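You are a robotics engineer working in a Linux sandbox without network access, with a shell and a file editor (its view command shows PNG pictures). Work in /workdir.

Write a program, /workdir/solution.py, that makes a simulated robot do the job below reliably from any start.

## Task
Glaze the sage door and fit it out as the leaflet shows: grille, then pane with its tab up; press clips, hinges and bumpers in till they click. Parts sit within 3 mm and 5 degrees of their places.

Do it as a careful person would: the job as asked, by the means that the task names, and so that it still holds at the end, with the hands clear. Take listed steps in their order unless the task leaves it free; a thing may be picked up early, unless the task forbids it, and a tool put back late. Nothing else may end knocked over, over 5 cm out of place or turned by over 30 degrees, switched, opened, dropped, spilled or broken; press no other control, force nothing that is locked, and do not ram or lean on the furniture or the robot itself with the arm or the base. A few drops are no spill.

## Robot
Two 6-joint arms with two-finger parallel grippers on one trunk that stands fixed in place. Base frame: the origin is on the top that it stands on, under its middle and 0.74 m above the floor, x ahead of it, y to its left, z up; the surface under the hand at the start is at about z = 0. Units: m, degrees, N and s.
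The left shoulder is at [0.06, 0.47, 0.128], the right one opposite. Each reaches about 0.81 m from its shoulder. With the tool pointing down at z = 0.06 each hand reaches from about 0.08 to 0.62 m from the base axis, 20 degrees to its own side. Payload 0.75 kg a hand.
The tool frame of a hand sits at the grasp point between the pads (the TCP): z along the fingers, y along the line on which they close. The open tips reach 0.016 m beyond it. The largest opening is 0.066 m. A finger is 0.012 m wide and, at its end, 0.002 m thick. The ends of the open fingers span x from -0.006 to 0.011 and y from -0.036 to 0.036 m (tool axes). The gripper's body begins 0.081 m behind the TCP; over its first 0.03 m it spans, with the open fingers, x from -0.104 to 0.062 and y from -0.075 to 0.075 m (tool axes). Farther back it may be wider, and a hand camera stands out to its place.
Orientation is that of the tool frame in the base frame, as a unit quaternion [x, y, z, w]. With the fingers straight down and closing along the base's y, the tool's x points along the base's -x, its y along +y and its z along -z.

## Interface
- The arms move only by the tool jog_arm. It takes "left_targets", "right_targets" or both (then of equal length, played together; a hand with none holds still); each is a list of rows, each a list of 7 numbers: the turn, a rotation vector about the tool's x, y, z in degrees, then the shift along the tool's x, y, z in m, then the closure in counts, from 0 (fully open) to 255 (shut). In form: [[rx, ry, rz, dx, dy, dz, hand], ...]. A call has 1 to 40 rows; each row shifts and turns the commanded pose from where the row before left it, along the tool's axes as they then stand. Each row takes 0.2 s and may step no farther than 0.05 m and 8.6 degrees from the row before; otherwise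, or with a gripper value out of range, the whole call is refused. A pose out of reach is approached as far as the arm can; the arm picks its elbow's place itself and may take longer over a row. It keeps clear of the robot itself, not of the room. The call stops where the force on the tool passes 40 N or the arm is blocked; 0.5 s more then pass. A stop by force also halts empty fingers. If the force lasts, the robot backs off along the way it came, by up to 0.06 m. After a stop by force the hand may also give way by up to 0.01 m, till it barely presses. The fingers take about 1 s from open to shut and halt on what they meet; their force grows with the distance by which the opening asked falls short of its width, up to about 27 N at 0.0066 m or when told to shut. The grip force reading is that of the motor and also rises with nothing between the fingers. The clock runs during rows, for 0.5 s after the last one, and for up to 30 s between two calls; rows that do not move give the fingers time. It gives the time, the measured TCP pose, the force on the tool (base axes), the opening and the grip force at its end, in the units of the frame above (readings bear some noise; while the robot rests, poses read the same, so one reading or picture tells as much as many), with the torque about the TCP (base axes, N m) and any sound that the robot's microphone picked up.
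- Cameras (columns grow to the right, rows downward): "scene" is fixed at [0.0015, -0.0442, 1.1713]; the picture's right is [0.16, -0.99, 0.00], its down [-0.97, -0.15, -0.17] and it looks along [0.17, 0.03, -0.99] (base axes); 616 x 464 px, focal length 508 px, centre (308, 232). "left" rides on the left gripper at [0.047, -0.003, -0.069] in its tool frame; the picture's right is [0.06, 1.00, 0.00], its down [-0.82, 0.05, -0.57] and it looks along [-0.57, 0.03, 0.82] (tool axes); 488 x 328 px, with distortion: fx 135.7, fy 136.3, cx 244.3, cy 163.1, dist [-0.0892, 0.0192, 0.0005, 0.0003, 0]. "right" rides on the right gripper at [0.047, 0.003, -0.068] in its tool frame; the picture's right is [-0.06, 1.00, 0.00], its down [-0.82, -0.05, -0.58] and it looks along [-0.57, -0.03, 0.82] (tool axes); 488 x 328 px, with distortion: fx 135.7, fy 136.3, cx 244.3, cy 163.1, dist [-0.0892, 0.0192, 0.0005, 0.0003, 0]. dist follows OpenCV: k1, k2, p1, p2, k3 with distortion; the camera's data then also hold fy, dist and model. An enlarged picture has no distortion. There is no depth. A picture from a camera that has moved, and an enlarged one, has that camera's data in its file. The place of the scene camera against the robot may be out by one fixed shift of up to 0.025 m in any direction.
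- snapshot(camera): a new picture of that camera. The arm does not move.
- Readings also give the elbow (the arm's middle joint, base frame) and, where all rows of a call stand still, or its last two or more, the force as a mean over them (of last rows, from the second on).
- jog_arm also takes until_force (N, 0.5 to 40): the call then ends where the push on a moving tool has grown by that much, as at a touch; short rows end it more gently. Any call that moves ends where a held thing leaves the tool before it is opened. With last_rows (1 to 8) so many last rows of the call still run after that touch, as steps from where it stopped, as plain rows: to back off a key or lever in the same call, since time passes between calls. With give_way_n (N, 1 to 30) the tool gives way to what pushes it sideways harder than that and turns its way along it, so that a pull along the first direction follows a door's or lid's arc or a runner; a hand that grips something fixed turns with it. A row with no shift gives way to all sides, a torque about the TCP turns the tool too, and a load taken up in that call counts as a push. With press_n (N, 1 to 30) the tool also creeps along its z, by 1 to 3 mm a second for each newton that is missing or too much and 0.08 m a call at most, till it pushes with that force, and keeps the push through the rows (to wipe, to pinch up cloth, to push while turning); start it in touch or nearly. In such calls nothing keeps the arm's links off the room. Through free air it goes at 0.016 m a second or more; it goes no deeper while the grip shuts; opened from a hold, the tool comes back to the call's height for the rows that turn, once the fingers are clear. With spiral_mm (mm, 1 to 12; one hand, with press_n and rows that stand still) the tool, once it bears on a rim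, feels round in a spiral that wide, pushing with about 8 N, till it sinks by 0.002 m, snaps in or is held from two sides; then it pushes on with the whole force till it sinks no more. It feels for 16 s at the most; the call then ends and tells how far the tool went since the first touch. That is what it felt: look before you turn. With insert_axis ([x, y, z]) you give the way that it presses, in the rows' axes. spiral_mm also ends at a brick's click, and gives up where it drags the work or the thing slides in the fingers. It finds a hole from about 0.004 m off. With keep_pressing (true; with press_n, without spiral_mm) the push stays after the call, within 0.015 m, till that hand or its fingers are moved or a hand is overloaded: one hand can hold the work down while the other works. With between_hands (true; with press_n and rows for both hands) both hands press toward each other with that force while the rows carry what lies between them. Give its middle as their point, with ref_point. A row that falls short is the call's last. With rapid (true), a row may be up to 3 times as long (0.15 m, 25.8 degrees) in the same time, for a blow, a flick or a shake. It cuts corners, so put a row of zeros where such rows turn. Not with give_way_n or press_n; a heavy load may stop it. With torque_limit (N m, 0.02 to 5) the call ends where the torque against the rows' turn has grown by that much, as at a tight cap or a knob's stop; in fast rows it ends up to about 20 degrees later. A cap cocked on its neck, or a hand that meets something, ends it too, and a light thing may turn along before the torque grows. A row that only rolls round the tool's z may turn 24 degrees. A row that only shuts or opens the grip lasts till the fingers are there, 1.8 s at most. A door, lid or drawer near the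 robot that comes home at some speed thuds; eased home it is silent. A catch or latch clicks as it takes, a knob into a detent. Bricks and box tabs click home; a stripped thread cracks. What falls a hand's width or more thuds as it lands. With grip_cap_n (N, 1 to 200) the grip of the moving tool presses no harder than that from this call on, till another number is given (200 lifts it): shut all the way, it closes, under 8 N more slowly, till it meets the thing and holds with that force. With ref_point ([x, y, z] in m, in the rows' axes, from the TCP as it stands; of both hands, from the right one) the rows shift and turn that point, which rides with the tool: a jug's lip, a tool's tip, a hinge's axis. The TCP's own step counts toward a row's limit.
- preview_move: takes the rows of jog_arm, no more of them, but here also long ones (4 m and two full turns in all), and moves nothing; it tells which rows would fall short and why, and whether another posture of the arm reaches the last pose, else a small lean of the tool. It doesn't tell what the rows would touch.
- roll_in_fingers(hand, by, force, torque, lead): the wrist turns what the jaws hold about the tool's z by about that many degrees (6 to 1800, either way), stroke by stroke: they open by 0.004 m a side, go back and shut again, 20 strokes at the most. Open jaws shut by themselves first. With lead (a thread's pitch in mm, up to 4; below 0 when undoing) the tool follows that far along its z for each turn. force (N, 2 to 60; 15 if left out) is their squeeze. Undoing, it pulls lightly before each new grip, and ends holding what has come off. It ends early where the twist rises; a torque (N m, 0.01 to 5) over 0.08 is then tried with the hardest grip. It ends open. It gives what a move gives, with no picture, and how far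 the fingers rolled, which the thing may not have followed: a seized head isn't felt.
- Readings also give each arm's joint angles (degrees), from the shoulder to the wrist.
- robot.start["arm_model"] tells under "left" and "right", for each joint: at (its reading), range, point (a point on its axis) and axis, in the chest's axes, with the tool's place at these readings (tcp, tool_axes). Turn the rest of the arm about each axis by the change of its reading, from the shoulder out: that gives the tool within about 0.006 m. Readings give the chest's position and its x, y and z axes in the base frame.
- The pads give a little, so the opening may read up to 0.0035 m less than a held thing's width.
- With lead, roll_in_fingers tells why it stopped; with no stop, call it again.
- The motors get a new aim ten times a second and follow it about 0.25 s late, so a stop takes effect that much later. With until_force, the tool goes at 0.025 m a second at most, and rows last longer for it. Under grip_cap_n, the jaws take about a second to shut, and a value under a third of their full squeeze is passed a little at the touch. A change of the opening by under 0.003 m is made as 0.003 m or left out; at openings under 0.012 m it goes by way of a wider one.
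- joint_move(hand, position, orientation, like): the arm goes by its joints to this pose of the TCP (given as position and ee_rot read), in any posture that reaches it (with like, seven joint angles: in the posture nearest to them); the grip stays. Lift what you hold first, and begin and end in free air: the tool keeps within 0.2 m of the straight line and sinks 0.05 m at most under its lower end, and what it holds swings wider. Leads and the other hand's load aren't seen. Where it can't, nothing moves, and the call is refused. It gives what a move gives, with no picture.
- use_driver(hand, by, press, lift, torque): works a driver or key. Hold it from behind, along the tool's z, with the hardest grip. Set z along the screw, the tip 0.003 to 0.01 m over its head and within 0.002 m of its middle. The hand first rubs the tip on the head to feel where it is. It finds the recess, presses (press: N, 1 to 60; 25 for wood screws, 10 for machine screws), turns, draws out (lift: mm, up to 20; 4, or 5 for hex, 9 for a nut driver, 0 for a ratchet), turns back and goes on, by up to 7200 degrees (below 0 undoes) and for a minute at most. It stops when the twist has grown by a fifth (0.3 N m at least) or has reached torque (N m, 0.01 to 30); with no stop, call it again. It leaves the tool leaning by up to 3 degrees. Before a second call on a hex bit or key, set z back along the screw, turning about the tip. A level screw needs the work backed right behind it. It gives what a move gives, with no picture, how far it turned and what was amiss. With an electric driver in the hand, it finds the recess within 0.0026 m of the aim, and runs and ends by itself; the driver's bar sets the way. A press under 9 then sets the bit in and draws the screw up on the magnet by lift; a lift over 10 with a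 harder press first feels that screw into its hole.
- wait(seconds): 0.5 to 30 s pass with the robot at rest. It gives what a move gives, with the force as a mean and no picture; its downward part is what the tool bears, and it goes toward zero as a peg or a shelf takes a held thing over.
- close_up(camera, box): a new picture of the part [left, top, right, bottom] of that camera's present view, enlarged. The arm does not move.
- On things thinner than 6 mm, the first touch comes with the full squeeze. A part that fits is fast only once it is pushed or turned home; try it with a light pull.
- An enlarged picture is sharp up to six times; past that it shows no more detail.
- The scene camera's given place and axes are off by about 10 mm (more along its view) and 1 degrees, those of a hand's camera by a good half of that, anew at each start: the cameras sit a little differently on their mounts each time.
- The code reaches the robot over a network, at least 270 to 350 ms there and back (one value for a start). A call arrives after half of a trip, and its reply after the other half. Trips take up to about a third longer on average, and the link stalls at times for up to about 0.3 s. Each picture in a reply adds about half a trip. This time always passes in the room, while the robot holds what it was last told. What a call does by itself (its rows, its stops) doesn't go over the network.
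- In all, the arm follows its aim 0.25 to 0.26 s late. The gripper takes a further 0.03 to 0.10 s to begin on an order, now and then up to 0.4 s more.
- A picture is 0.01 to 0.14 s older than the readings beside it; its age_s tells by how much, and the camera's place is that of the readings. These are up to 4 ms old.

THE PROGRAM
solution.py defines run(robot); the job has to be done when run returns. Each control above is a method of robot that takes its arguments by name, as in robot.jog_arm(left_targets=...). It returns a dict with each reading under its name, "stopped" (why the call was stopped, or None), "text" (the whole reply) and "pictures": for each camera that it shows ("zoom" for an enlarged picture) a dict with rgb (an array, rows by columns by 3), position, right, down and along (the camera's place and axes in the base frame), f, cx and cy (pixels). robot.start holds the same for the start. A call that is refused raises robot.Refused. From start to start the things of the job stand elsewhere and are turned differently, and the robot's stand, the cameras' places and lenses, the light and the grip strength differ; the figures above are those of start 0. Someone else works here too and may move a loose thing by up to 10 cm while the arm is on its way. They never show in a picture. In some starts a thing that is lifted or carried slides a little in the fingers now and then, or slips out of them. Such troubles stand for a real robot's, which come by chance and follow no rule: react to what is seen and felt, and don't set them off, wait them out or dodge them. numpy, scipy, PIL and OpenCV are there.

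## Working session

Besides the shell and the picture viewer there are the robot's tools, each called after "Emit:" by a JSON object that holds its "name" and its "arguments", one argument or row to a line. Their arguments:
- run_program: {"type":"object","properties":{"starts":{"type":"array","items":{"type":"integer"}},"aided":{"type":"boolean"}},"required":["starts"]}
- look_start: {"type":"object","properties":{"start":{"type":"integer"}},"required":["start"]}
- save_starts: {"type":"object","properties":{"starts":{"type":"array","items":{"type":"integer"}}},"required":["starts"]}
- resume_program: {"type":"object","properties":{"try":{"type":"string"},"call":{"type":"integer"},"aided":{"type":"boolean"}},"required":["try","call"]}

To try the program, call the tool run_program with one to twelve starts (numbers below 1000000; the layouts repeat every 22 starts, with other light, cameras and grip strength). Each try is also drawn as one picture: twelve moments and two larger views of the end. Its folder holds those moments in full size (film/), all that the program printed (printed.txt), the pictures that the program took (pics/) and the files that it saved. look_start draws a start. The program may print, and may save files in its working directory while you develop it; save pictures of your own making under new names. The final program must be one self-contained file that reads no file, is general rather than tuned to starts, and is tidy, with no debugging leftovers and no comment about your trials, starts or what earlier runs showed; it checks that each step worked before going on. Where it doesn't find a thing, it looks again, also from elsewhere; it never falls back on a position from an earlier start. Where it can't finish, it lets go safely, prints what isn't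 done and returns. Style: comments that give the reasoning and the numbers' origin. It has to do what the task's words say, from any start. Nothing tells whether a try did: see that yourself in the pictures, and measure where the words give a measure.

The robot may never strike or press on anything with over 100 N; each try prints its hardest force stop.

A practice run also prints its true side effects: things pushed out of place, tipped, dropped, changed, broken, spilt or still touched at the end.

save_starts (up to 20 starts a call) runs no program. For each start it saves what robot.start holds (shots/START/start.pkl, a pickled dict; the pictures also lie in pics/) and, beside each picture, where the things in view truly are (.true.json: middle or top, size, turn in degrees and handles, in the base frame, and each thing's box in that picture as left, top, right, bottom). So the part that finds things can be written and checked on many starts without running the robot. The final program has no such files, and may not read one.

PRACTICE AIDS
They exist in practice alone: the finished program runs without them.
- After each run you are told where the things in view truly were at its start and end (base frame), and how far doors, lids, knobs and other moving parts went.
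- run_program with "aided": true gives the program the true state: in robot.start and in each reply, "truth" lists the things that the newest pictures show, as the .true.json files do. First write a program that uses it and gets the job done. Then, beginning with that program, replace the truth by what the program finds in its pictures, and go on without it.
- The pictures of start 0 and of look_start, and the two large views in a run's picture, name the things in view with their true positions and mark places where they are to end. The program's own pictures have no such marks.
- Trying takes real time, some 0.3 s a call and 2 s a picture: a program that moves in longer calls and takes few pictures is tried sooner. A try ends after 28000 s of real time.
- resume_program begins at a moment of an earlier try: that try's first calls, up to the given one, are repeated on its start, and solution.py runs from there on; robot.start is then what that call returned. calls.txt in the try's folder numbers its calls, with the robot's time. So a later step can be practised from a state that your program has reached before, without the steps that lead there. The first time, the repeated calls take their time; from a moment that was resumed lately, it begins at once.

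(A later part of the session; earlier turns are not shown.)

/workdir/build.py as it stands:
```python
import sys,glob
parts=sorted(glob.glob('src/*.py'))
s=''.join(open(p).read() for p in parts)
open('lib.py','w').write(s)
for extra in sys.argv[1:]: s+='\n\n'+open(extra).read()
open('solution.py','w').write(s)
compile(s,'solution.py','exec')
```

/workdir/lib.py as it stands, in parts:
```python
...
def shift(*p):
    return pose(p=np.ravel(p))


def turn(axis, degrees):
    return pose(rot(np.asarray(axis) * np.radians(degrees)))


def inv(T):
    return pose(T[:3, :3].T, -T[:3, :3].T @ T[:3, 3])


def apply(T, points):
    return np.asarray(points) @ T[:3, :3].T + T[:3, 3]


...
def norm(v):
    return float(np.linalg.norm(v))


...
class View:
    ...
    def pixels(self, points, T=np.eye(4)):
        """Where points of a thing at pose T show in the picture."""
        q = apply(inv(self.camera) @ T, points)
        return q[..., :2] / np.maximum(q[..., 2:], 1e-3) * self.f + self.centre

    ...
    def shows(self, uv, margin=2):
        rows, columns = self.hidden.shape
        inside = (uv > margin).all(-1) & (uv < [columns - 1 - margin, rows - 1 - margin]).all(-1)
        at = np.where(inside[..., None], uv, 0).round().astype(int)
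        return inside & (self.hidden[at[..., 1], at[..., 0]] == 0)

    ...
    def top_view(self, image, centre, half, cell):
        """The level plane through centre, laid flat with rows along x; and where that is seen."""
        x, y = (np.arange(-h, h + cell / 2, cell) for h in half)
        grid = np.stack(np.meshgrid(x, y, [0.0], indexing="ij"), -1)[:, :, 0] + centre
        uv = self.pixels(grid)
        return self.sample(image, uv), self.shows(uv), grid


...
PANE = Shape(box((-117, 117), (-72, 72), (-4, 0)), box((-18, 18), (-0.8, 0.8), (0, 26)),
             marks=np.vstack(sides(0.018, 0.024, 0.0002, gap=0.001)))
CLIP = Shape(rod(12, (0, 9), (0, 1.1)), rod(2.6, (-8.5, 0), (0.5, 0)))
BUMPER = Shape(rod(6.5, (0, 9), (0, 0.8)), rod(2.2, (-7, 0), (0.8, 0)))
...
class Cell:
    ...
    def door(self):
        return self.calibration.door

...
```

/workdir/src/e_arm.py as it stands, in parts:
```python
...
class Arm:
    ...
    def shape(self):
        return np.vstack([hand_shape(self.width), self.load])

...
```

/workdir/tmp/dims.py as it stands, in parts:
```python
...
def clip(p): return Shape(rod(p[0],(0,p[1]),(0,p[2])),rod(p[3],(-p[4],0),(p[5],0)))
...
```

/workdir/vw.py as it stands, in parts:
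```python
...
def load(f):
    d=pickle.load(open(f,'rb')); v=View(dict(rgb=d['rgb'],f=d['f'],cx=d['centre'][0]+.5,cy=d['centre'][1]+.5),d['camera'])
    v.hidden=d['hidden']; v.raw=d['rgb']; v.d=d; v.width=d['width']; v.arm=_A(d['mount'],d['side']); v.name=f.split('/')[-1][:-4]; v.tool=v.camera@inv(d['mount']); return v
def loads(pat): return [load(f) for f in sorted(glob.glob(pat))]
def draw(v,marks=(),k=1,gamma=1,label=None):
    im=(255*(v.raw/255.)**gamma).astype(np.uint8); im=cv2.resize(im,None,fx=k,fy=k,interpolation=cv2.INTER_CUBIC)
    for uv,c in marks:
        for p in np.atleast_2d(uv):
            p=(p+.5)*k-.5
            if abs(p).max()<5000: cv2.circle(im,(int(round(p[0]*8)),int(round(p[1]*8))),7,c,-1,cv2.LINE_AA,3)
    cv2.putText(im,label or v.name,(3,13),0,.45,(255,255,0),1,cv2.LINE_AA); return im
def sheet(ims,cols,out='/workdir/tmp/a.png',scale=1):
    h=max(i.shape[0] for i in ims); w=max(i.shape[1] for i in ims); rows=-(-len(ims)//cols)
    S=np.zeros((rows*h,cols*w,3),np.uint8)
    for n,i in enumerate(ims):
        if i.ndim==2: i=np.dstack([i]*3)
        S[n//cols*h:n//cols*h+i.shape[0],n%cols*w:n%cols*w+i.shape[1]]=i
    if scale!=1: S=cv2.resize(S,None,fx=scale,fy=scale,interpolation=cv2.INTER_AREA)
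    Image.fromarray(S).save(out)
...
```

Emit:
{"name": "run_program", "arguments": {
  "starts": [24,34,35,36,37,38,39,40,41,42,43],
  "aided": true
}}

```text
start 24: the program ran to its end; ended at 274 s after 128 calls; force stops 0; side effects: none; picture: runs/021_start24/film.png
truly, at the start (base frame, m): glazing grille middle [0.291, 0.311, 0.025], turned -6.0 degrees; acrylic pane middle [0.308, 0.486, 0.036], turned -6.0 degrees; glazing clip middle [0.263, -0.275, 0.018], turned 104.0 degrees; glazing clip middle [0.121, -0.058, 0.009], turned 164.0 degrees; glazing clip middle [0.462, -0.412, 0.009], turned -5.0 degrees; press-in hinge middle [0.359, -0.274, 0.023], turned 152.0 degrees; press-in hinge middle [0.254, -0.408, 0.023], turned -3.0 degrees; stem bumper middle [0.368, 0.005, 0.018], turned 40.0 degrees; stem bumper middle [0.325, -0.502, 0.006], turned -93.0 degrees; sage door middle [0.335, -0.005, 0.04], turned -90.0 degrees; fittings board middle [0.315, -0.34, 0.014], turned -90.0 degrees; leaflet middle [0.634, 0.055, 0.133], turned -83.0 degrees; glazing rest middle [0.3, 0.398, 0.011], turned -96.0 degrees
truly, at the end (base frame, m): glazing grille middle [0.291, 0.311, 0.025], turned -6.0 degrees; acrylic pane middle [0.308, 0.486, 0.036], turned -6.0 degrees; glazing clip middle [0.263, -0.275, 0.018], turned 104.0 degrees; glazing clip middle [0.462, -0.412, 0.009], turned -5.0 degrees; glazing clip middle [0.133, -0.285, 0.009], turned -139.0 degrees; press-in hinge middle [0.359, -0.274, 0.023], turned 152.0 degrees; press-in hinge middle [0.254, -0.408, 0.023], turned -3.0 degrees; stem bumper middle [0.368, 0.005, 0.018], turned 40.0 degrees; stem bumper middle [0.325, -0.502, 0.006], turned -93.0 degrees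; glazing rest middle [0.3, 0.398, 0.011], turned -96.0 degrees; fittings board middle [0.315, -0.34, 0.014], turned -90.0 degrees

start 34: the program ran to its end; ended at 269 s after 128 calls; force stops 0; side effects: none; picture: runs/021_start34/film.png
truly, at the start (base frame, m): glazing grille middle [0.327, 0.308, 0.025], turned -1.0 degrees; acrylic pane middle [0.331, 0.484, 0.036], turned -1.0 degrees; glazing clip middle [0.361, -0.283, 0.018], turned 2.0 degrees; glazing clip middle [0.273, -0.24, 0.009], turned 54.0 degrees; glazing clip middle [0.221, -0.272, 0.018], turned 174.0 degrees; glazing clip middle [0.11, -0.211, 0.009], turned -5.0 degrees; press-in hinge middle [0.465, -0.287, 0.02], turned -107.0 degrees; press-in hinge middle [0.4, -0.507, 0.017], turned -171.0 degrees; stem bumper middle [0.223, -0.397, 0.015], turned 149.0 degrees; stem bumper middle [0.289, -0.451, 0.015], turned -65.0 degrees; glazing rest middle [0.329, 0.396, 0.011], turned -91.0 degrees; fittings board middle [0.331, -0.365, 0.014], turned -99.0 degrees; sage door middle [0.285, -0.005, 0.04], turned -90.0 degrees; leaflet middle [0.574, 0.084, 0.133], turned -86.0 degrees
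truly, at the end (base frame, m): glazing grille middle [0.327, 0.308, 0.025], turned -1.0 degrees; acrylic pane middle [0.331, 0.484, 0.036], turned -1.0 degrees; glazing clip middle [0.361, -0.283, 0.018], turned 2.0 degrees; glazing clip middle [0.273, -0.24, 0.009], turned 54.0 degrees; glazing clip middle [0.221, -0.272, 0.018], turned 174.0 degrees; glazing clip middle [0.11, -0.211, 0.009], turned -5.0 degrees; press-in hinge middle [0.465, -0.287, 0.02], turned -107.0 degrees; press-in hinge middle [0.4, -0.507, 0.017], turned -171.0 degrees; stem bumper middle [0.223, -0.397, 0.015], turned 149.0 degrees; stem bumper middle [0.289, -0.451, 0.015], turned -65.0 degrees; glazing rest middle [0.329, 0.396, 0.011], turned -91.0 degrees; fittings board middle [0.331, -0.365, 0.014], turned -99.0 degrees

start 35: the program ran to its end; ended at 271 s after 128 calls; force stops 0; side effects: none; picture: runs/021_start35/film.png
truly, at the start (base frame, m): glazing grille middle [0.362, 0.356, 0.025], turned -3.0 degrees; acrylic pane middle [0.373, 0.532, 0.036], turned -3.0 degrees; glazing clip middle [0.152, -0.261, 0.009], turned 143.0 degrees; glazing clip middle [0.137, -0.078, 0.009], turned 180.0 degrees; glazing clip middle [0.154, -0.196, 0.009], turned 47.0 degrees; glazing clip middle [0.493, -0.333, 0.009], turned 87.0 degrees; press-in hinge middle [0.423, -0.252, 0.027], turned 61.0 degrees; press-in hinge middle [0.318, -0.387, 0.023], turned 46.0 degrees; stem bumper middle [0.107, -0.017, 0.006], turned -37.0 degrees; stem bumper middle [0.266, -0.231, 0.007], turned 44.0 degrees; sage door middle [0.335, 0.045, 0.04], turned -90.0 degrees; fittings board middle [0.345, -0.341, 0.014], turned -70.0 degrees; leaflet middle [0.633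, 0.038, 0.133], turned -92.0 degrees
truly, at the end (base frame, m): glazing grille middle [0.362, 0.356, 0.025], turned -3.0 degrees; acrylic pane middle [0.373, 0.532, 0.036], turned -3.0 degrees; glazing clip middle [0.152, -0.261, 0.009], turned 143.0 degrees; glazing clip middle [0.137, -0.078, 0.009], turned 180.0 degrees; glazing clip middle [0.154, -0.196, 0.009], turned 47.0 degrees; glazing clip middle [0.493, -0.333, 0.009], turned 87.0 degrees; press-in hinge middle [0.423, -0.252, 0.027], turned 61.0 degrees; press-in hinge middle [0.318, -0.387, 0.023], turned 46.0 degrees; stem bumper middle [0.107, -0.017, 0.006], turned -37.0 degrees; stem bumper middle [0.266, -0.231, 0.007], turned 44.0 degrees; glazing rest middle [0.367, 0.444, 0.011], turned -93.0 degrees; fittings board middle [0.345, -0.341, 0.014], turned -70.0 degrees

start 36: the program ran to its end; ended at 293 s after 128 calls; force stops 0; side effects: none; picture: runs/021_start36/film.png
truly, at the start (base frame, m): glazing grille middle [0.392, 0.359, 0.025], turned 5.0 degrees; acrylic pane middle [0.378, 0.534, 0.036], turned 5.0 degrees; glazing clip middle [0.239, -0.191, 0.009], turned 53.0 degrees; glazing clip middle [0.451, -0.198, 0.012], turned -161.0 degrees; glazing clip middle [0.364, -0.403, 0.018], turned -58.0 degrees; glazing clip middle [0.353, -0.321, 0.018], turned 125.0 degrees; press-in hinge middle [0.159, -0.07, 0.014], turned 6.0 degrees; press-in hinge middle [0.049, -0.313, 0.014], turned -100.0 degrees; stem bumper middle [0.077, -0.157, 0.006], turned 152.0 degrees; stem bumper middle [0.389, -0.326, 0.015], turned 71.0 degrees; sage door middle [0.335, 0.045, 0.04], turned -90.0 degrees; fittings board middle [0.344, -0.315, 0.014], turned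 -97.0 degrees; leaflet middle [0.642, -0.058, 0.133], turned -82.0 degrees
truly, at the end (base frame, m): glazing grille middle [0.392, 0.359, 0.025], turned 5.0 degrees; acrylic pane middle [0.378, 0.534, 0.036], turned 5.0 degrees; glazing clip middle [0.239, -0.191, 0.009], turned 53.0 degrees; glazing clip middle [0.451, -0.198, 0.012], turned -161.0 degrees; glazing clip middle [0.364, -0.403, 0.018], turned -58.0 degrees; glazing clip middle [0.353, -0.321, 0.018], turned 125.0 degrees; press-in hinge middle [0.159, -0.07, 0.014], turned 6.0 degrees; press-in hinge middle [0.049, -0.313, 0.014], turned -100.0 degrees; stem bumper middle [0.077, -0.157, 0.006], turned 152.0 degrees; stem bumper middle [0.389, -0.326, 0.015], turned 71.0 degrees; glazing rest middle [0.385, 0.446, 0.011], turned -85.0 degrees; fittings board middle [0.344, -0.315, 0.014], turned -97.0 degrees

start 37: the program ran to its end; ended at 284 s after 128 calls; force stops 0; side effects: none; picture: runs/021_start37/film.png
truly, at the start (base frame, m): glazing grille middle [0.367, 0.416, 0.025], turned 1.0 degrees; acrylic pane middle [0.363, 0.592, 0.036], turned 1.0 degrees; glazing clip middle [0.336, -0.34, 0.018], turned -63.0 degrees; glazing clip middle [0.122, -0.123, 0.009], turned 53.0 degrees; glazing clip middle [0.142, 0.065, 0.009], turned -174.0 degrees; glazing clip middle [0.206, -0.404, 0.009], turned -71.0 degrees; press-in hinge middle [0.434, -0.407, 0.016], turned 146.0 degrees; press-in hinge middle [0.114, -0.23, 0.014], turned -35.0 degrees; stem bumper middle [0.108, -0.011, 0.006], turned -102.0 degrees; stem bumper middle [0.356, -0.202, 0.015], turned 134.0 degrees; sage door middle [0.335, 0.095, 0.04], turned -90.0 degrees; fittings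 board middle [0.391, -0.27, 0.014], turned -96.0 degrees; leaflet middle [0.609, 0.079, 0.133], turned -93.0 degrees
truly, at the end (base frame, m): glazing grille middle [0.367, 0.416, 0.025], turned 1.0 degrees; acrylic pane middle [0.363, 0.592, 0.036], turned 1.0 degrees; glazing clip middle [0.336, -0.34, 0.018], turned -63.0 degrees; glazing clip middle [0.122, -0.123, 0.009], turned 53.0 degrees; glazing clip middle [0.142, 0.065, 0.009], turned -174.0 degrees; glazing clip middle [0.206, -0.404, 0.009], turned -71.0 degrees; press-in hinge middle [0.434, -0.407, 0.016], turned 146.0 degrees; press-in hinge middle [0.114, -0.23, 0.014], turned -35.0 degrees; stem bumper middle [0.108, -0.011, 0.006], turned -102.0 degrees; stem bumper middle [0.356, -0.202, 0.015], turned 134.0 degrees; glazing rest middle [0.365, 0.504, 0.011], turned -89.0 degrees; fittings board middle [0.391, -0.27, 0.014], turned -96.0 degrees

start 38: the program ran to its end; ended at 284 s after 128 calls; force stops 0; side effects: none; picture: runs/021_start38/film.png
truly, at the start (base frame, m): glazing grille middle [0.431, 0.416, 0.025], turned 7.0 degrees; acrylic pane middle [0.409, 0.59, 0.036], turned 7.0 degrees; glazing clip middle [0.138, 0.009, 0.009], turned 99.0 degrees; glazing clip middle [0.362, -0.146, 0.009], turned -3.0 degrees; glazing clip middle [0.139, 0.048, 0.009], turned -94.0 degrees; glazing clip middle [0.439, -0.124, 0.009], turned 74.0 degrees; press-in hinge middle [0.194, -0.267, 0.015], turned 128.0 degrees; press-in hinge middle [0.481, -0.3, 0.023], turned 168.0 degrees; stem bumper middle [0.423, -0.349, 0.015], turned -157.0 degrees; stem bumper middle [0.319, 0.046, 0.018], turned -29.0 degrees; sage door middle [0.335, 0.095, 0.04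], turned -90.0 degrees; fittings board middle [0.354, -0.262, 0.014], turned -80.0 degrees; leaflet middle [0.653, 0.089, 0.133], turned -90.0 degrees; glazing rest middle [0.42, 0.503, 0.011], turned -83.0 degrees
truly, at the end (base frame, m): glazing grille middle [0.431, 0.416, 0.025], turned 7.0 degrees; acrylic pane middle [0.409, 0.59, 0.036], turned 7.0 degrees; glazing clip middle [0.138, 0.009, 0.009], turned 99.0 degrees; glazing clip middle [0.362, -0.146, 0.009], turned -3.0 degrees; glazing clip middle [0.139, 0.048, 0.009], turned -94.0 degrees; glazing clip middle [0.439, -0.124, 0.009], turned 74.0 degrees; press-in hinge middle [0.194, -0.267, 0.015], turned 128.0 degrees; press-in hinge middle [0.481, -0.3, 0.023], turned 168.0 degrees; stem bumper middle [0.423, -0.349, 0.015], turned -157.0 degrees; stem bumper middle [0.319, 0.046, 0.018], turned -29.0 degrees; glazing rest middle [0.42, 0.503, 0.011], turned -83.0 degrees; fittings board middle [0.354, -0.262, 0.014], turned -80.0 degrees

start 39: the program ran to its end; ended at 275 s after 128 calls; force stops 0; side effects: none; picture: runs/021_start39/film.png
truly, at the start (base frame, m): glazing grille middle [0.309, 0.411, 0.025], turned 5.0 degrees; acrylic pane middle [0.295, 0.586, 0.036], turned 5.0 degrees; glazing clip middle [0.137, 0.133, 0.009], turned 97.0 degrees; glazing clip middle [0.405, -0.164, 0.018], turned -130.0 degrees; glazing clip middle [0.212, -0.363, 0.009], turned 180.0 degrees; glazing clip middle [0.388, -0.26, 0.018], turned -160.0 degrees; press-in hinge middle [0.148, -0.25, 0.014], turned 108.0 degrees; press-in hinge middle [0.52, -0.293, 0.022], turned 54.0 degrees; stem bumper middle [0.152, -0.022, 0.006], turned -92.0 degrees; stem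 bumper middle [0.104, -0.171, 0.006], turned 124.0 degrees; sage door middle [0.335, 0.095, 0.04], turned -90.0 degrees; fittings board middle [0.391, -0.236, 0.014], turned -91.0 degrees; leaflet middle [0.634, 0.12, 0.133], turned -85.0 degrees; glazing rest middle [0.302, 0.499, 0.011], turned -85.0 degrees
truly, at the end (base frame, m): glazing grille middle [0.309, 0.411, 0.025], turned 5.0 degrees; acrylic pane middle [0.295, 0.586, 0.036], turned 5.0 degrees; glazing clip middle [0.137, 0.133, 0.009], turned 97.0 degrees; glazing clip middle [0.405, -0.164, 0.018], turned -130.0 degrees; glazing clip middle [0.212, -0.363, 0.009], turned 180.0 degrees; glazing clip middle [0.388, -0.26, 0.018], turned -160.0 degrees; press-in hinge middle [0.148, -0.25, 0.014], turned 108.0 degrees; press-in hinge middle [0.52, -0.293, 0.022], turned 54.0 degrees; stem bumper middle [0.152, -0.022, 0.006], turned -92.0 degrees; stem bumper middle [0.104, -0.171, 0.006], turned 124.0 degrees; glazing rest middle [0.302, 0.499, 0.011], turned -85.0 degrees; fittings board middle [0.391, -0.236, 0.014], turned -91.0 degrees

start 40: the program ran to its end; ended at 293 s after 128 calls; force stops 0; side effects: none; picture: runs/021_start40/film.png
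truly, at the start (base frame, m): glazing grille middle [0.402, 0.475, 0.025], turned -8.0 degrees; acrylic pane middle [0.425, 0.65, 0.036], turned -8.0 degrees; glazing clip middle [0.296, -0.299, 0.018], turned 178.0 degrees; glazing clip middle [0.293, -0.26, 0.018], turned 172.0 degrees; glazing clip middle [0.464, -0.094, 0.009], turned 142.0 degrees; glazing clip middle [0.304, -0.347, 0.009], turned 42.0 degrees; press-in hinge middle [0.276, -0.103, 0.023], turned 86.0 degrees; press-in hinge middle [0.38, -0.223, 0.023], turned -174.0 degrees; stem bumper middle [0.071, 0.05, 0.006], turned 162.0 degrees; stem bumper middle [0.3, -0.195, 0.015], turned -103.0 degrees; sage door middle [0.335, 0.145, 0.04], turned -90.0 degrees; fittings board middle [0.31, -0.195, 0.014], turned -89.0 degrees; leaflet middle [0.648, 0.107, 0.133], turned -88.0 degrees
truly, at the end (base frame, m): glazing grille middle [0.402, 0.475, 0.025], turned -8.0 degrees; acrylic pane middle [0.425, 0.65, 0.036], turned -8.0 degrees; glazing clip middle [0.296, -0.299, 0.018], turned 178.0 degrees; glazing clip middle [0.293, -0.26, 0.018], turned 172.0 degrees; glazing clip middle [0.464, -0.094, 0.009], turned 142.0 degrees; glazing clip middle [0.304, -0.347, 0.009], turned 42.0 degrees; press-in hinge middle [0.276, -0.103, 0.023], turned 86.0 degrees; press-in hinge middle [0.38, -0.223, 0.023], turned -174.0 degrees; stem bumper middle [0.3, -0.195, 0.015], turned -103.0 degrees; glazing rest middle [0.413, 0.563, 0.011], turned -98.0 degrees; fittings board middle [0.31, -0.195, 0.014], turned -89.0 degrees

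start 41: the program ran to its end; ended at 273 s after 128 calls; force stops 0; side effects: none; picture: runs/021_start41/film.png
truly, at the start (base frame, m): glazing grille middle [0.309, 0.349, 0.025], turned -4.0 degrees; acrylic pane middle [0.321, 0.525, 0.036], turned -4.0 degrees; glazing clip middle [0.107, -0.218, 0.009], turned 46.0 degrees; glazing clip middle [0.419, -0.352, 0.009], turned 102.0 degrees; glazing clip middle [0.183, -0.21, 0.017], turned 148.0 degrees; glazing clip middle [0.104, -0.157, 0.009], turned 166.0 degrees; press-in hinge middle [0.271, -0.474, 0.014], turned 131.0 degrees; press-in hinge middle [0.387, -0.188, 0.016], turned 93.0 degrees; stem bumper middle [0.094, 0.128, 0.006], turned 113.0 degrees; stem bumper middle [0.22, -0.043, 0.018], turned -164.0 degrees; sage door middle [0.285, 0.045, 0.04], turned -90.0 degrees; fittings board middle [0.265, -0.29, 0.014], turned -90.0 degrees; leaflet middle [0.596, -0.064, 0.133], turned -89.0 degrees
truly, at the end (base frame, m): glazing grille middle [0.309, 0.349, 0.025], turned -4.0 degrees; acrylic pane middle [0.321, 0.525, 0.036], turned -4.0 degrees; glazing clip middle [0.107, -0.218, 0.009], turned 46.0 degrees; glazing clip middle [0.419, -0.352, 0.009], turned 102.0 degrees; glazing clip middle [0.183, -0.21, 0.017], turned 148.0 degrees; glazing clip middle [0.104, -0.157, 0.009], turned 166.0 degrees; press-in hinge middle [0.271, -0.474, 0.014], turned 131.0 degrees; press-in hinge middle [0.387, -0.188, 0.016], turned 93.0 degrees; stem bumper middle [0.094, 0.128, 0.006], turned 113.0 degrees; stem bumper middle [0.22, -0.043, 0.018], turned -164.0 degrees; glazing rest middle [0.315, 0.437, 0.011], turned -94.0 degrees; fittings board middle [0.265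, -0.29, 0.014], turned -90.0 degrees

start 42: the program ran to its end; ended at 276 s after 128 calls; force stops 0; side effects: none; picture: runs/021_start42/film.png
truly, at the start (base frame, m): glazing grille middle [0.364, 0.23, 0.025], turned -4.0 degrees; acrylic pane middle [0.376, 0.406, 0.036], turned -4.0 degrees; glazing clip middle [0.469, -0.417, 0.009], turned -41.0 degrees; glazing clip middle [0.423, -0.316, 0.009], turned -5.0 degrees; glazing clip middle [0.151, -0.583, 0.009], turned 84.0 degrees; glazing clip middle [0.455, -0.469, 0.009], turned 0.0 degrees; press-in hinge middle [0.051, -0.171, 0.014], turned 97.0 degrees; press-in hinge middle [0.3, -0.467, 0.023], turned 144.0 degrees; stem bumper middle [0.228, -0.592, 0.006], turned 79.0 degrees; stem bumper middle [0.34, -0.203, 0.018], turned 125.0 degrees; fittings board middle [0.315, -0.44, 0.014], turned -90.0 degrees; glazing rest middle [0.37, 0.318, 0.011], turned -94.0 degrees; sage door middle [0.335, -0.105, 0.04], turned -90.0 degrees
truly, at the end (base frame, m): glazing grille middle [0.364, 0.23, 0.025], turned -4.0 degrees; acrylic pane middle [0.376, 0.406, 0.036], turned -4.0 degrees; glazing clip middle [0.469, -0.417, 0.009], turned -41.0 degrees; glazing clip middle [0.423, -0.316, 0.009], turned -5.0 degrees; glazing clip middle [0.151, -0.583, 0.009], turned 84.0 degrees; glazing clip middle [0.455, -0.469, 0.009], turned 0.0 degrees; press-in hinge middle [0.051, -0.171, 0.014], turned 97.0 degrees; press-in hinge middle [0.3, -0.467, 0.023], turned 144.0 degrees; stem bumper middle [0.228, -0.592, 0.006], turned 79.0 degrees; glazing rest middle [0.37, 0.318, 0.011], turned -94.0 degrees; fittings board middle [0.315, -0.44, 0.014], turned -90.0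 degrees; sage door middle [0.335, -0.105, 0.04], turned -90.0 degrees

start 43: the program ran to its end; ended at 269 s after 128 calls; force stops 0; side effects: none; picture: runs/021_start43/film.png
truly, at the start (base frame, m): glazing grille middle [0.342, 0.421, 0.025], turned 7.0 degrees; acrylic pane middle [0.322, 0.596, 0.036], turned 7.0 degrees; glazing clip middle [0.405, -0.258, 0.018], turned 47.0 degrees; glazing clip middle [0.132, -0.086, 0.009], turned 87.0 degrees; glazing clip middle [0.138, -0.135, 0.009], turned -141.0 degrees; glazing clip middle [0.172, -0.329, 0.009], turned 75.0 degrees; press-in hinge middle [0.379, -0.117, 0.015], turned 89.0 degrees; press-in hinge middle [0.287, -0.37, 0.014], turned 106.0 degrees; stem bumper middle [0.169, -0.168, 0.008], turned 178.0 degrees; stem bumper middle [0.229, -0.284, 0.015], turned -109.0 degrees; sage door middle [0.335, 0.095, 0.04], turned -90.0 degrees; fittings board middle [0.315, -0.24, 0.014], turned -90.0 degrees; leaflet middle [0.619, -0.035, 0.133], turned -95.0 degrees
truly, at the end (base frame, m): glazing grille middle [0.342, 0.421, 0.025], turned 7.0 degrees; acrylic pane middle [0.322, 0.596, 0.036], turned 7.0 degrees; glazing clip middle [0.405, -0.258, 0.018], turned 47.0 degrees; glazing clip middle [0.132, -0.086, 0.009], turned 87.0 degrees; glazing clip middle [0.138, -0.135, 0.009], turned -141.0 degrees; glazing clip middle [0.172, -0.329, 0.009], turned 75.0 degrees; press-in hinge middle [0.379, -0.117, 0.015], turned 89.0 degrees; press-in hinge middle [0.287, -0.37, 0.014], turned 106.0 degrees; stem bumper middle [0.169, -0.168, 0.008], turned 178.0 degrees; stem bumper middle [0.229, -0.284, 0.015], turned -109.0 degrees; glazing rest middle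 [0.332, 0.508, 0.011], turned -83.0 degrees; fittings board middle [0.315, -0.24, 0.014], turned -90.0 degrees
```

```bash
cd /workdir && mkdir -p data && for d in runs/019_start* runs/020_start* runs/021_start*; do n=${d##*start}; [ -f $d/things.pkl ] && ln -sfn ../$d data/$n; done; ls data | wc -l; grep -hv '^door\|^truth\|^saved' data/*/log.txt | cut -c1-150 | head
python3 - <<'E'
from vw import *
ims=[]
for f in sorted(glob.glob('data/*/v*a.pkl')):
    v=load(f); t=v.d['truth']; n=f.split('/')[1]
    odd=('hinge' in f and abs(t['tilt']-21)>2) or ('clip' in f and 5<t['tilt']<175) or ('bumper' in f and (t['centre'][2]>.017 or abs(t['tilt']-92)>3 or .0065<t['centre'][2]<.0145 or t['centre'][2]==.016))
    if odd: ims.append(draw(v,label=f"{n} {v.name[5:]} t{t['tilt']} z{t['centre'][2]}"))
print(len(ims)); sheet(ims,7,scale=.55)
E
```

```text
22
28
```

View /workdir/tmp/a.png

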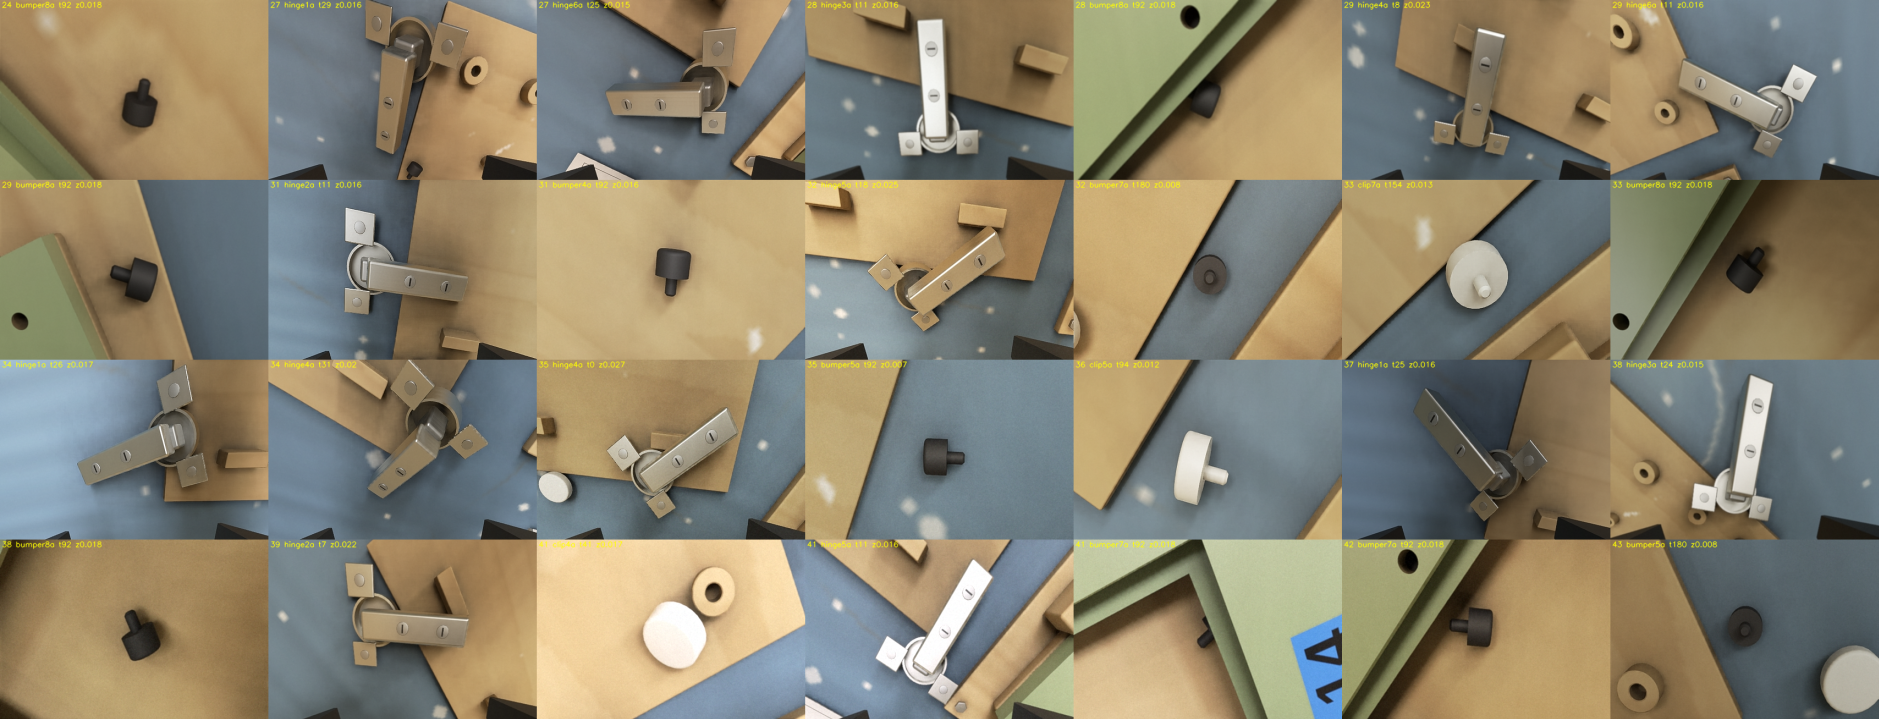

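```bash
cd /workdir && cat > src/cb_find.py <<'E'


# ---------------------------------------------------------------- finding parts
# Colour tests run from 0 to 100. They go by ratios, as light and colour cast vary.

def ramp(value, low, high):
    return np.clip((value - low) / (high - low), 0, 1)


def whiteness(view):
    """Light, and neither as warm as wood, as cold as the table nor as green as the door."""
    r, g, b = cv2.split(np.log(view.rgb + 10))
    light = view.rgb.max(2) / np.median(view.rgb.max(2))
    return 100 * ramp(abs(r - b - 0.1), 0.3, 0.15) * ramp(g - r, 0.08, 0.03) * ramp(light, 0.65, 0.9)


def blackness(view):
    light = view.rgb.max(2)
    return 100 * ramp(light / np.median(light), 0.65, 0.45)


def blueness(view):
    """The pane's tab is a far deeper blue than the table."""
    r, g, b = cv2.split(np.log(view.rgb + 10))
    return 100 * ramp(b - (r + g) / 2, 0.3, 0.6)


class Kind:
    """A kind of part: its shape, the ways it comes to rest (pitch and roll in degrees), and its
    colour test with the radius of a disc that it fills however it lies."""

    def __init__(self, name, shape, rests, tint=None, core=0.0, symmetry=360):
        self.name, self.shape, self.rests, self.tint, self.core = name, shape, rests, tint, core
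        self.round = all(solid[2] for solid in shape.solids)
        self.symmetry = symmetry
        self.middle = (shape.points.min(0) + shape.points.max(0)) / 2
        self.radius = float(np.linalg.norm(shape.points - self.middle, axis=1).max())

    def attitudes(self, rests=None):
        step = 20 if self.round else 10
        return [turn(Z, yaw) @ turn(Y, pitch) @ turn(X, roll) for pitch, roll in rests or self.rests
                for yaw in range(0, 1 if self.round and pitch % 180 == 0 else self.symmetry, step)]


def edge_directions(image, blur):
    """Each pixel's edge direction as a vector of twice its angle; 1 long on a clear edge."""
    dx, dy = (cv2.Sobel(np.log(image + 20), cv2.CV_32F, *order) / 8 for order in ((0, 1), (1, 0)))
    doubled = np.dstack([(dx * dx - dy * dy).sum(2), 2 * (dx * dy).sum(2)])
    return cv2.GaussianBlur(doubled / ((dx * dx + dy * dy).sum(2, keepdims=True) + 0.003), (0, 0), blur)


def search(view, kind, spot, reach, attitudes, cell):
    """Slides the part's edges, in each attitude, over the level of spot. Returns scores and poses, best first."""
    size = int(1.3 * kind.radius / cell) + 2
    flat, seen, grid = view.top_view(view.rgb, spot, [round(reach / cell + size) * cell] * 2, cell)
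    image = edge_directions(flat, 1.2) * seen[..., None]
    eye, found = view.camera[:3, 3], []
    for attitude in attitudes:
        T = shift(spot) @ attitude @ shift(-kind.middle)
        edges = kind.shape.edges(apply(inv(T), eye))
        ends = [apply(T, edges[:, :3] + step * edges[:, 3:]) - eye for step in (0, 1e-4)]
        a, b = (((eye - spot) + ray * (spot[2] - eye[2]) / ray[:, 2:])[:, :2] for ray in ends)
        angle = 2 * np.arctan2(*(b - a).T[::-1])
        pattern = np.zeros((2 * size + 1, 2 * size + 1, 2), np.float32)
        at = np.clip((a / cell).round().astype(int) + size, 0, 2 * size)
        pattern[at[:, 0], at[:, 1]] = -np.c_[np.cos(angle), np.sin(angle)]
        score = cv2.matchTemplate(image, pattern, cv2.TM_CCORR) / norm(pattern)
        i, j = np.unravel_index(score.argmax(), score.shape)
        found.append((float(score[i, j]), shift(grid[i + size, j + size] - spot) @ T))
    return sorted(found, key=lambda item: -item[0])


def patches(view, kind, centre, half, cell=0.0015):
    """The middles of the patches of this kind's colour and size, on the level of centre."""
    flat, seen, grid = view.top_view(kind.tint(view), centre, (half, half), cell)
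    core = kind.core / cell
    x = np.arange(-int(3.2 * core), int(3.2 * core) + 1)
    far = np.hypot(*np.meshgrid(x, x)) / core
    inner, outer = far < 1, (far > 2.4) & (far < 3.2)
    score = cv2.filter2D(flat * seen / 100, -1, inner / inner.sum() - outer / outer.sum())
    peak = (score > 0.3) & (score == cv2.dilate(score, np.ones((len(x) // 2, len(x) // 2))))
    return list(grid[peak][np.argsort(-score[peak])])
E
cat > tmp/t_patch.py <<'E'
import sys; sys.path[:0]=['/workdir']
from vw import *
K=dict(clip=Kind('clip',CLIP,[(0,0)],whiteness,.008),bumper=Kind('bumper',BUMPER,[(92,0)],blackness,.005),pane=Kind('pane',PANE,[(0,0)],blueness,.017))
ims=[]
for n in range(22,44):
    th=pickle.load(open(f'data/{n}/things.pkl','rb'))['things']; V=loads(f'data/{n}/v*survey.pkl'); out=[]
    for name,k in K.items():
        tr=[]; 
        for t in th:
            if name in t['name'] and not any(norm(np.array(t['centre'])-u)<.008 for u in tr): tr.append(np.array(t['centre']))
        hit=[0]*len(tr); false=0
        for v in V:
            for p in patches(v,k,v.d['at']*[1,1,0]+[0,0,.03 if name=='pane' else .013],.19):
                d=[norm((p-t)[:2]) for t in tr]
                if min(d)<.015: hit[int(np.argmin(d))]+=1
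                else:
                    false+=1
                    if name==sys.argv[1] and n%4==0:
                        u=v.pixels(p); ims.append(cv2.getRectSubPix(v.raw,(80,80),tuple(u)))
        out.append(f"{name} {hit} false {false}")
    print(n,' | '.join(out))
sheet(ims[:200],20)
E
python3 build.py && time python3 tmp/t_patch.py bumper
```

```text
22 clip [3, 28, 1, 3] false 202 | bumper [5, 3] false 338 | pane [2] false 2
23 clip [3, 10, 19, 2] false 186 | bumper [2, 4] false 326 | pane [1] false 2
24 clip [62, 3, 2, 5] false 232 | bumper [4, 2] false 267 | pane [2] false 2
25 clip [44, 18, 3, 25] false 177 | bumper [3, 4] false 318 | pane [2] false 1
26 clip [3, 2, 2, 19] false 260 | bumper [3, 1] false 311 | pane [1] false 3
27 clip [16, 1, 1, 3] false 230 | bumper [2, 2] false 314 | pane [1] false 2
28 clip [28, 1, 3, 9] false 280 | bumper [4, 2] false 293 | pane [2] false 2
29 clip [26, 2, 35, 2] false 224 | bumper [3, 2] false 350 | pane [2] false 2
30 clip [8, 2, 3, 13] false 255 | bumper [2, 2] false 289 | pane [1] false 1
31 clip [3, 38, 3, 23] false 260 | bumper [2, 2] false 348 | pane [2] false 2
32 clip [4, 13, 3, 35] false 270 | bumper [2, 3] false 314 | pane [3] false 1
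33 clip [3, 2, 2, 3] false 191 | bumper [3, 2] false 333 | pane [2] false 1
34 clip [3, 2, 3, 33] false 195 | bumper [2, 2] false 370 | pane [2] false 4
35 clip [4, 24, 17, 2] false 242 | bumper [2, 2] false 339 | pane [2] false 1
36 clip [1, 2, 3, 44] false 291 | bumper [2, 4] false 345 | pane [2] false 1
37 clip [2, 42, 62, 42] false 204 | bumper [2, 2] false 382 | pane [2] false 1
38 clip [19, 2, 22, 3] false 206 | bumper [3, 3] false 292 | pane [1] false 2
39 clip [25, 3, 2, 82] false 226 | bumper [2, 3] false 266 | pane [2] false 1
40 clip [0, 12, 2, 6] false 201 | bumper [2, 1] false 301 | pane [1] false 1
41 clip [28, 3, 3, 9] false 289 | bumper [2, 4] false 326 | pane [9] false 2
42 clip [2, 4, 1, 2] false 275 | bumper [3, 4] false 349 | pane [3] false 1
43 clip [73, 43, 12, 2] false 204 | bumper [3, 3] false 350 | pane [2] false 1
real	0m16.341s
user	0m16.158s
sys	0m0.224s
```

View /workdir/tmp/a.png

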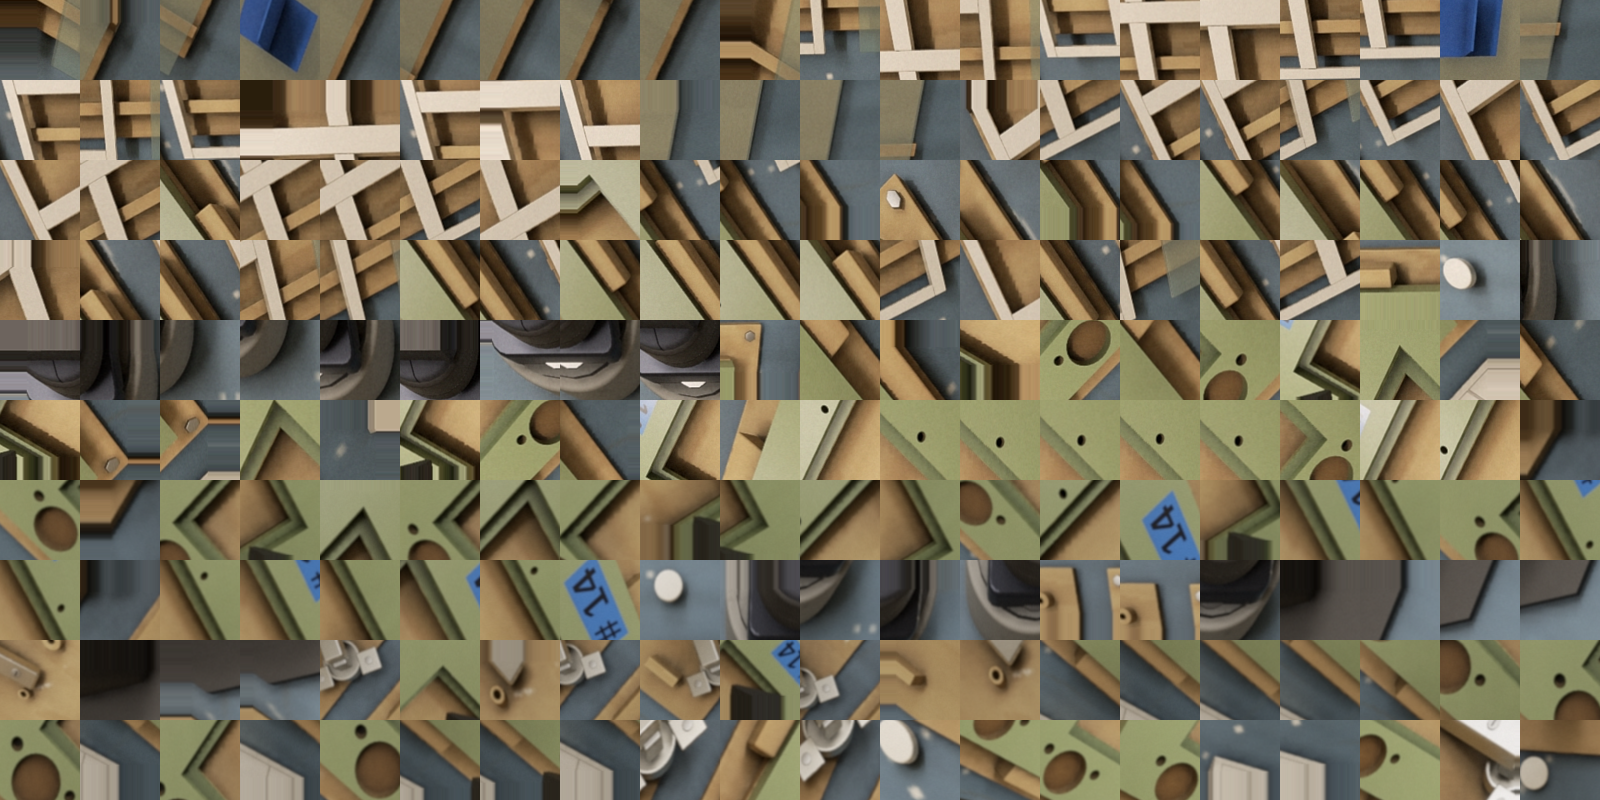

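```bash
cd /workdir && cat > tmp/ds.py <<'E'
import sys; sys.path[:0]=['/workdir']
from vw import *
def truths(n,name):
    tr=[]
    for t in pickle.load(open(f'/workdir/data/{n}/things.pkl','rb'))['things']:
        if name in t['name'] and 'centre' in t and not any(norm(np.array(t['centre'])-u['centre'])<.008 for u in tr): tr.append(t)
    return tr
def door(n): return pickle.load(open(f'/workdir/data/{n}/things.pkl','rb'))['door']
E
cat > tmp/t_col.py <<'E'
from ds import *
C={'clip':[],'bumper':[],'pane':[]}
for n in range(22,44):
    for v in loads(f'data/{n}/v*.pkl'):
        for name in C:
            if 'survey' not in v.name and name not in v.name: continue
            for t in truths(n,name):
                p=np.array(t['centre'])+[0,0,dict(clip=.004,bumper=0,pane=-.01)[name]]; u=v.pixels(p)
                if not v.shows(u,15) or apply(inv(v.camera),p)[2]>.45: continue
                if name=='bumper' and t['centre'][2]>.017: continue
                r=int(v.f*dict(clip=.005,bumper=.002,pane=.012)[name]/norm(v.camera[:3,3]-p))+1
                c=np.median(cv2.getRectSubPix(v.rgb,(2*r,2*r),tuple(u)).reshape(-1,3),0); l=np.log(c+10); m=v.rgb.max(2)[v.hidden==0]
                C[name].append([*c,l[0]-l[2],l[1]-l[0],l[2]-(l[0]+l[1])/2,c.max()/np.median(m),c.max()/np.percentile(m,90)])
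for k,c in C.items():
    print(k,len(c),' r g b | r-b g-r b-rg | /median /p90'); print(np.percentile(c,[0,2,10,50,90,98,100],axis=0))
E
python3 tmp/t_col.py
```

```text
clip 381  r g b | r-b g-r b-rg | /median /p90
[[ 81.76  94.35  86.77  -0.22  -0.16  -0.39   0.7    0.5 ]
 [106.39 117.91 105.83  -0.1   -0.07  -0.15   0.86   0.69]
 [184.56 178.66 163.15   0.01  -0.05  -0.1    1.24   1.04]
 [219.66 214.21 204.61   0.07  -0.02  -0.06   1.45   1.21]
 [247.5  240.78 233.5    0.12   0.    -0.01   1.7    1.39]
 [254.75 254.65 251.55   0.18   0.08   0.06   1.82   1.49]
 [254.85 254.87 254.78   0.47   0.14   0.15   1.98   1.56]]
bumper 160  r g b | r-b g-r b-rg | /median /p90
[[ 23.26  20.75  17.41  -0.24  -0.2   -0.43   0.14   0.12]
 [ 27.21  26.36  21.64  -0.13  -0.17  -0.4    0.18   0.16]
 [ 32.87  30.58  29.18  -0.    -0.13  -0.25   0.24   0.2 ]
 [ 54.61  52.44  49.57   0.11  -0.04  -0.09   0.39   0.33]
 [111.28 106.87  89.3    0.32   0.01  -0.     0.75   0.67]
 [165.86 141.23 104.48   0.49   0.09   0.09   0.97   0.89]
 [172.41 146.44 121.15   0.53   0.15   0.16   1.08   0.91]]
pane 84  r g b | r-b g-r b-rg | /median /p90
[[ 15.41  27.68  53.39  -1.14   0.35   0.62   0.5    0.34]
 [ 20.04  33.61  60.82  -1.09   0.35   0.64   0.58   0.42]
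 [ 24.26  41.11  74.11  -1.02   0.36   0.66   0.73   0.51]
 [ 37.87  63.8  112.04  -0.94   0.42   0.73   1.01   0.69]
 [ 50.71  83.65 147.26  -0.84   0.48   0.79   1.1    0.86]
 [ 55.11  89.99 159.9   -0.83   0.51   0.84   1.15   0.95]
 [ 57.18  92.66 167.56  -0.8    0.55   0.86   1.16   0.98]]
```

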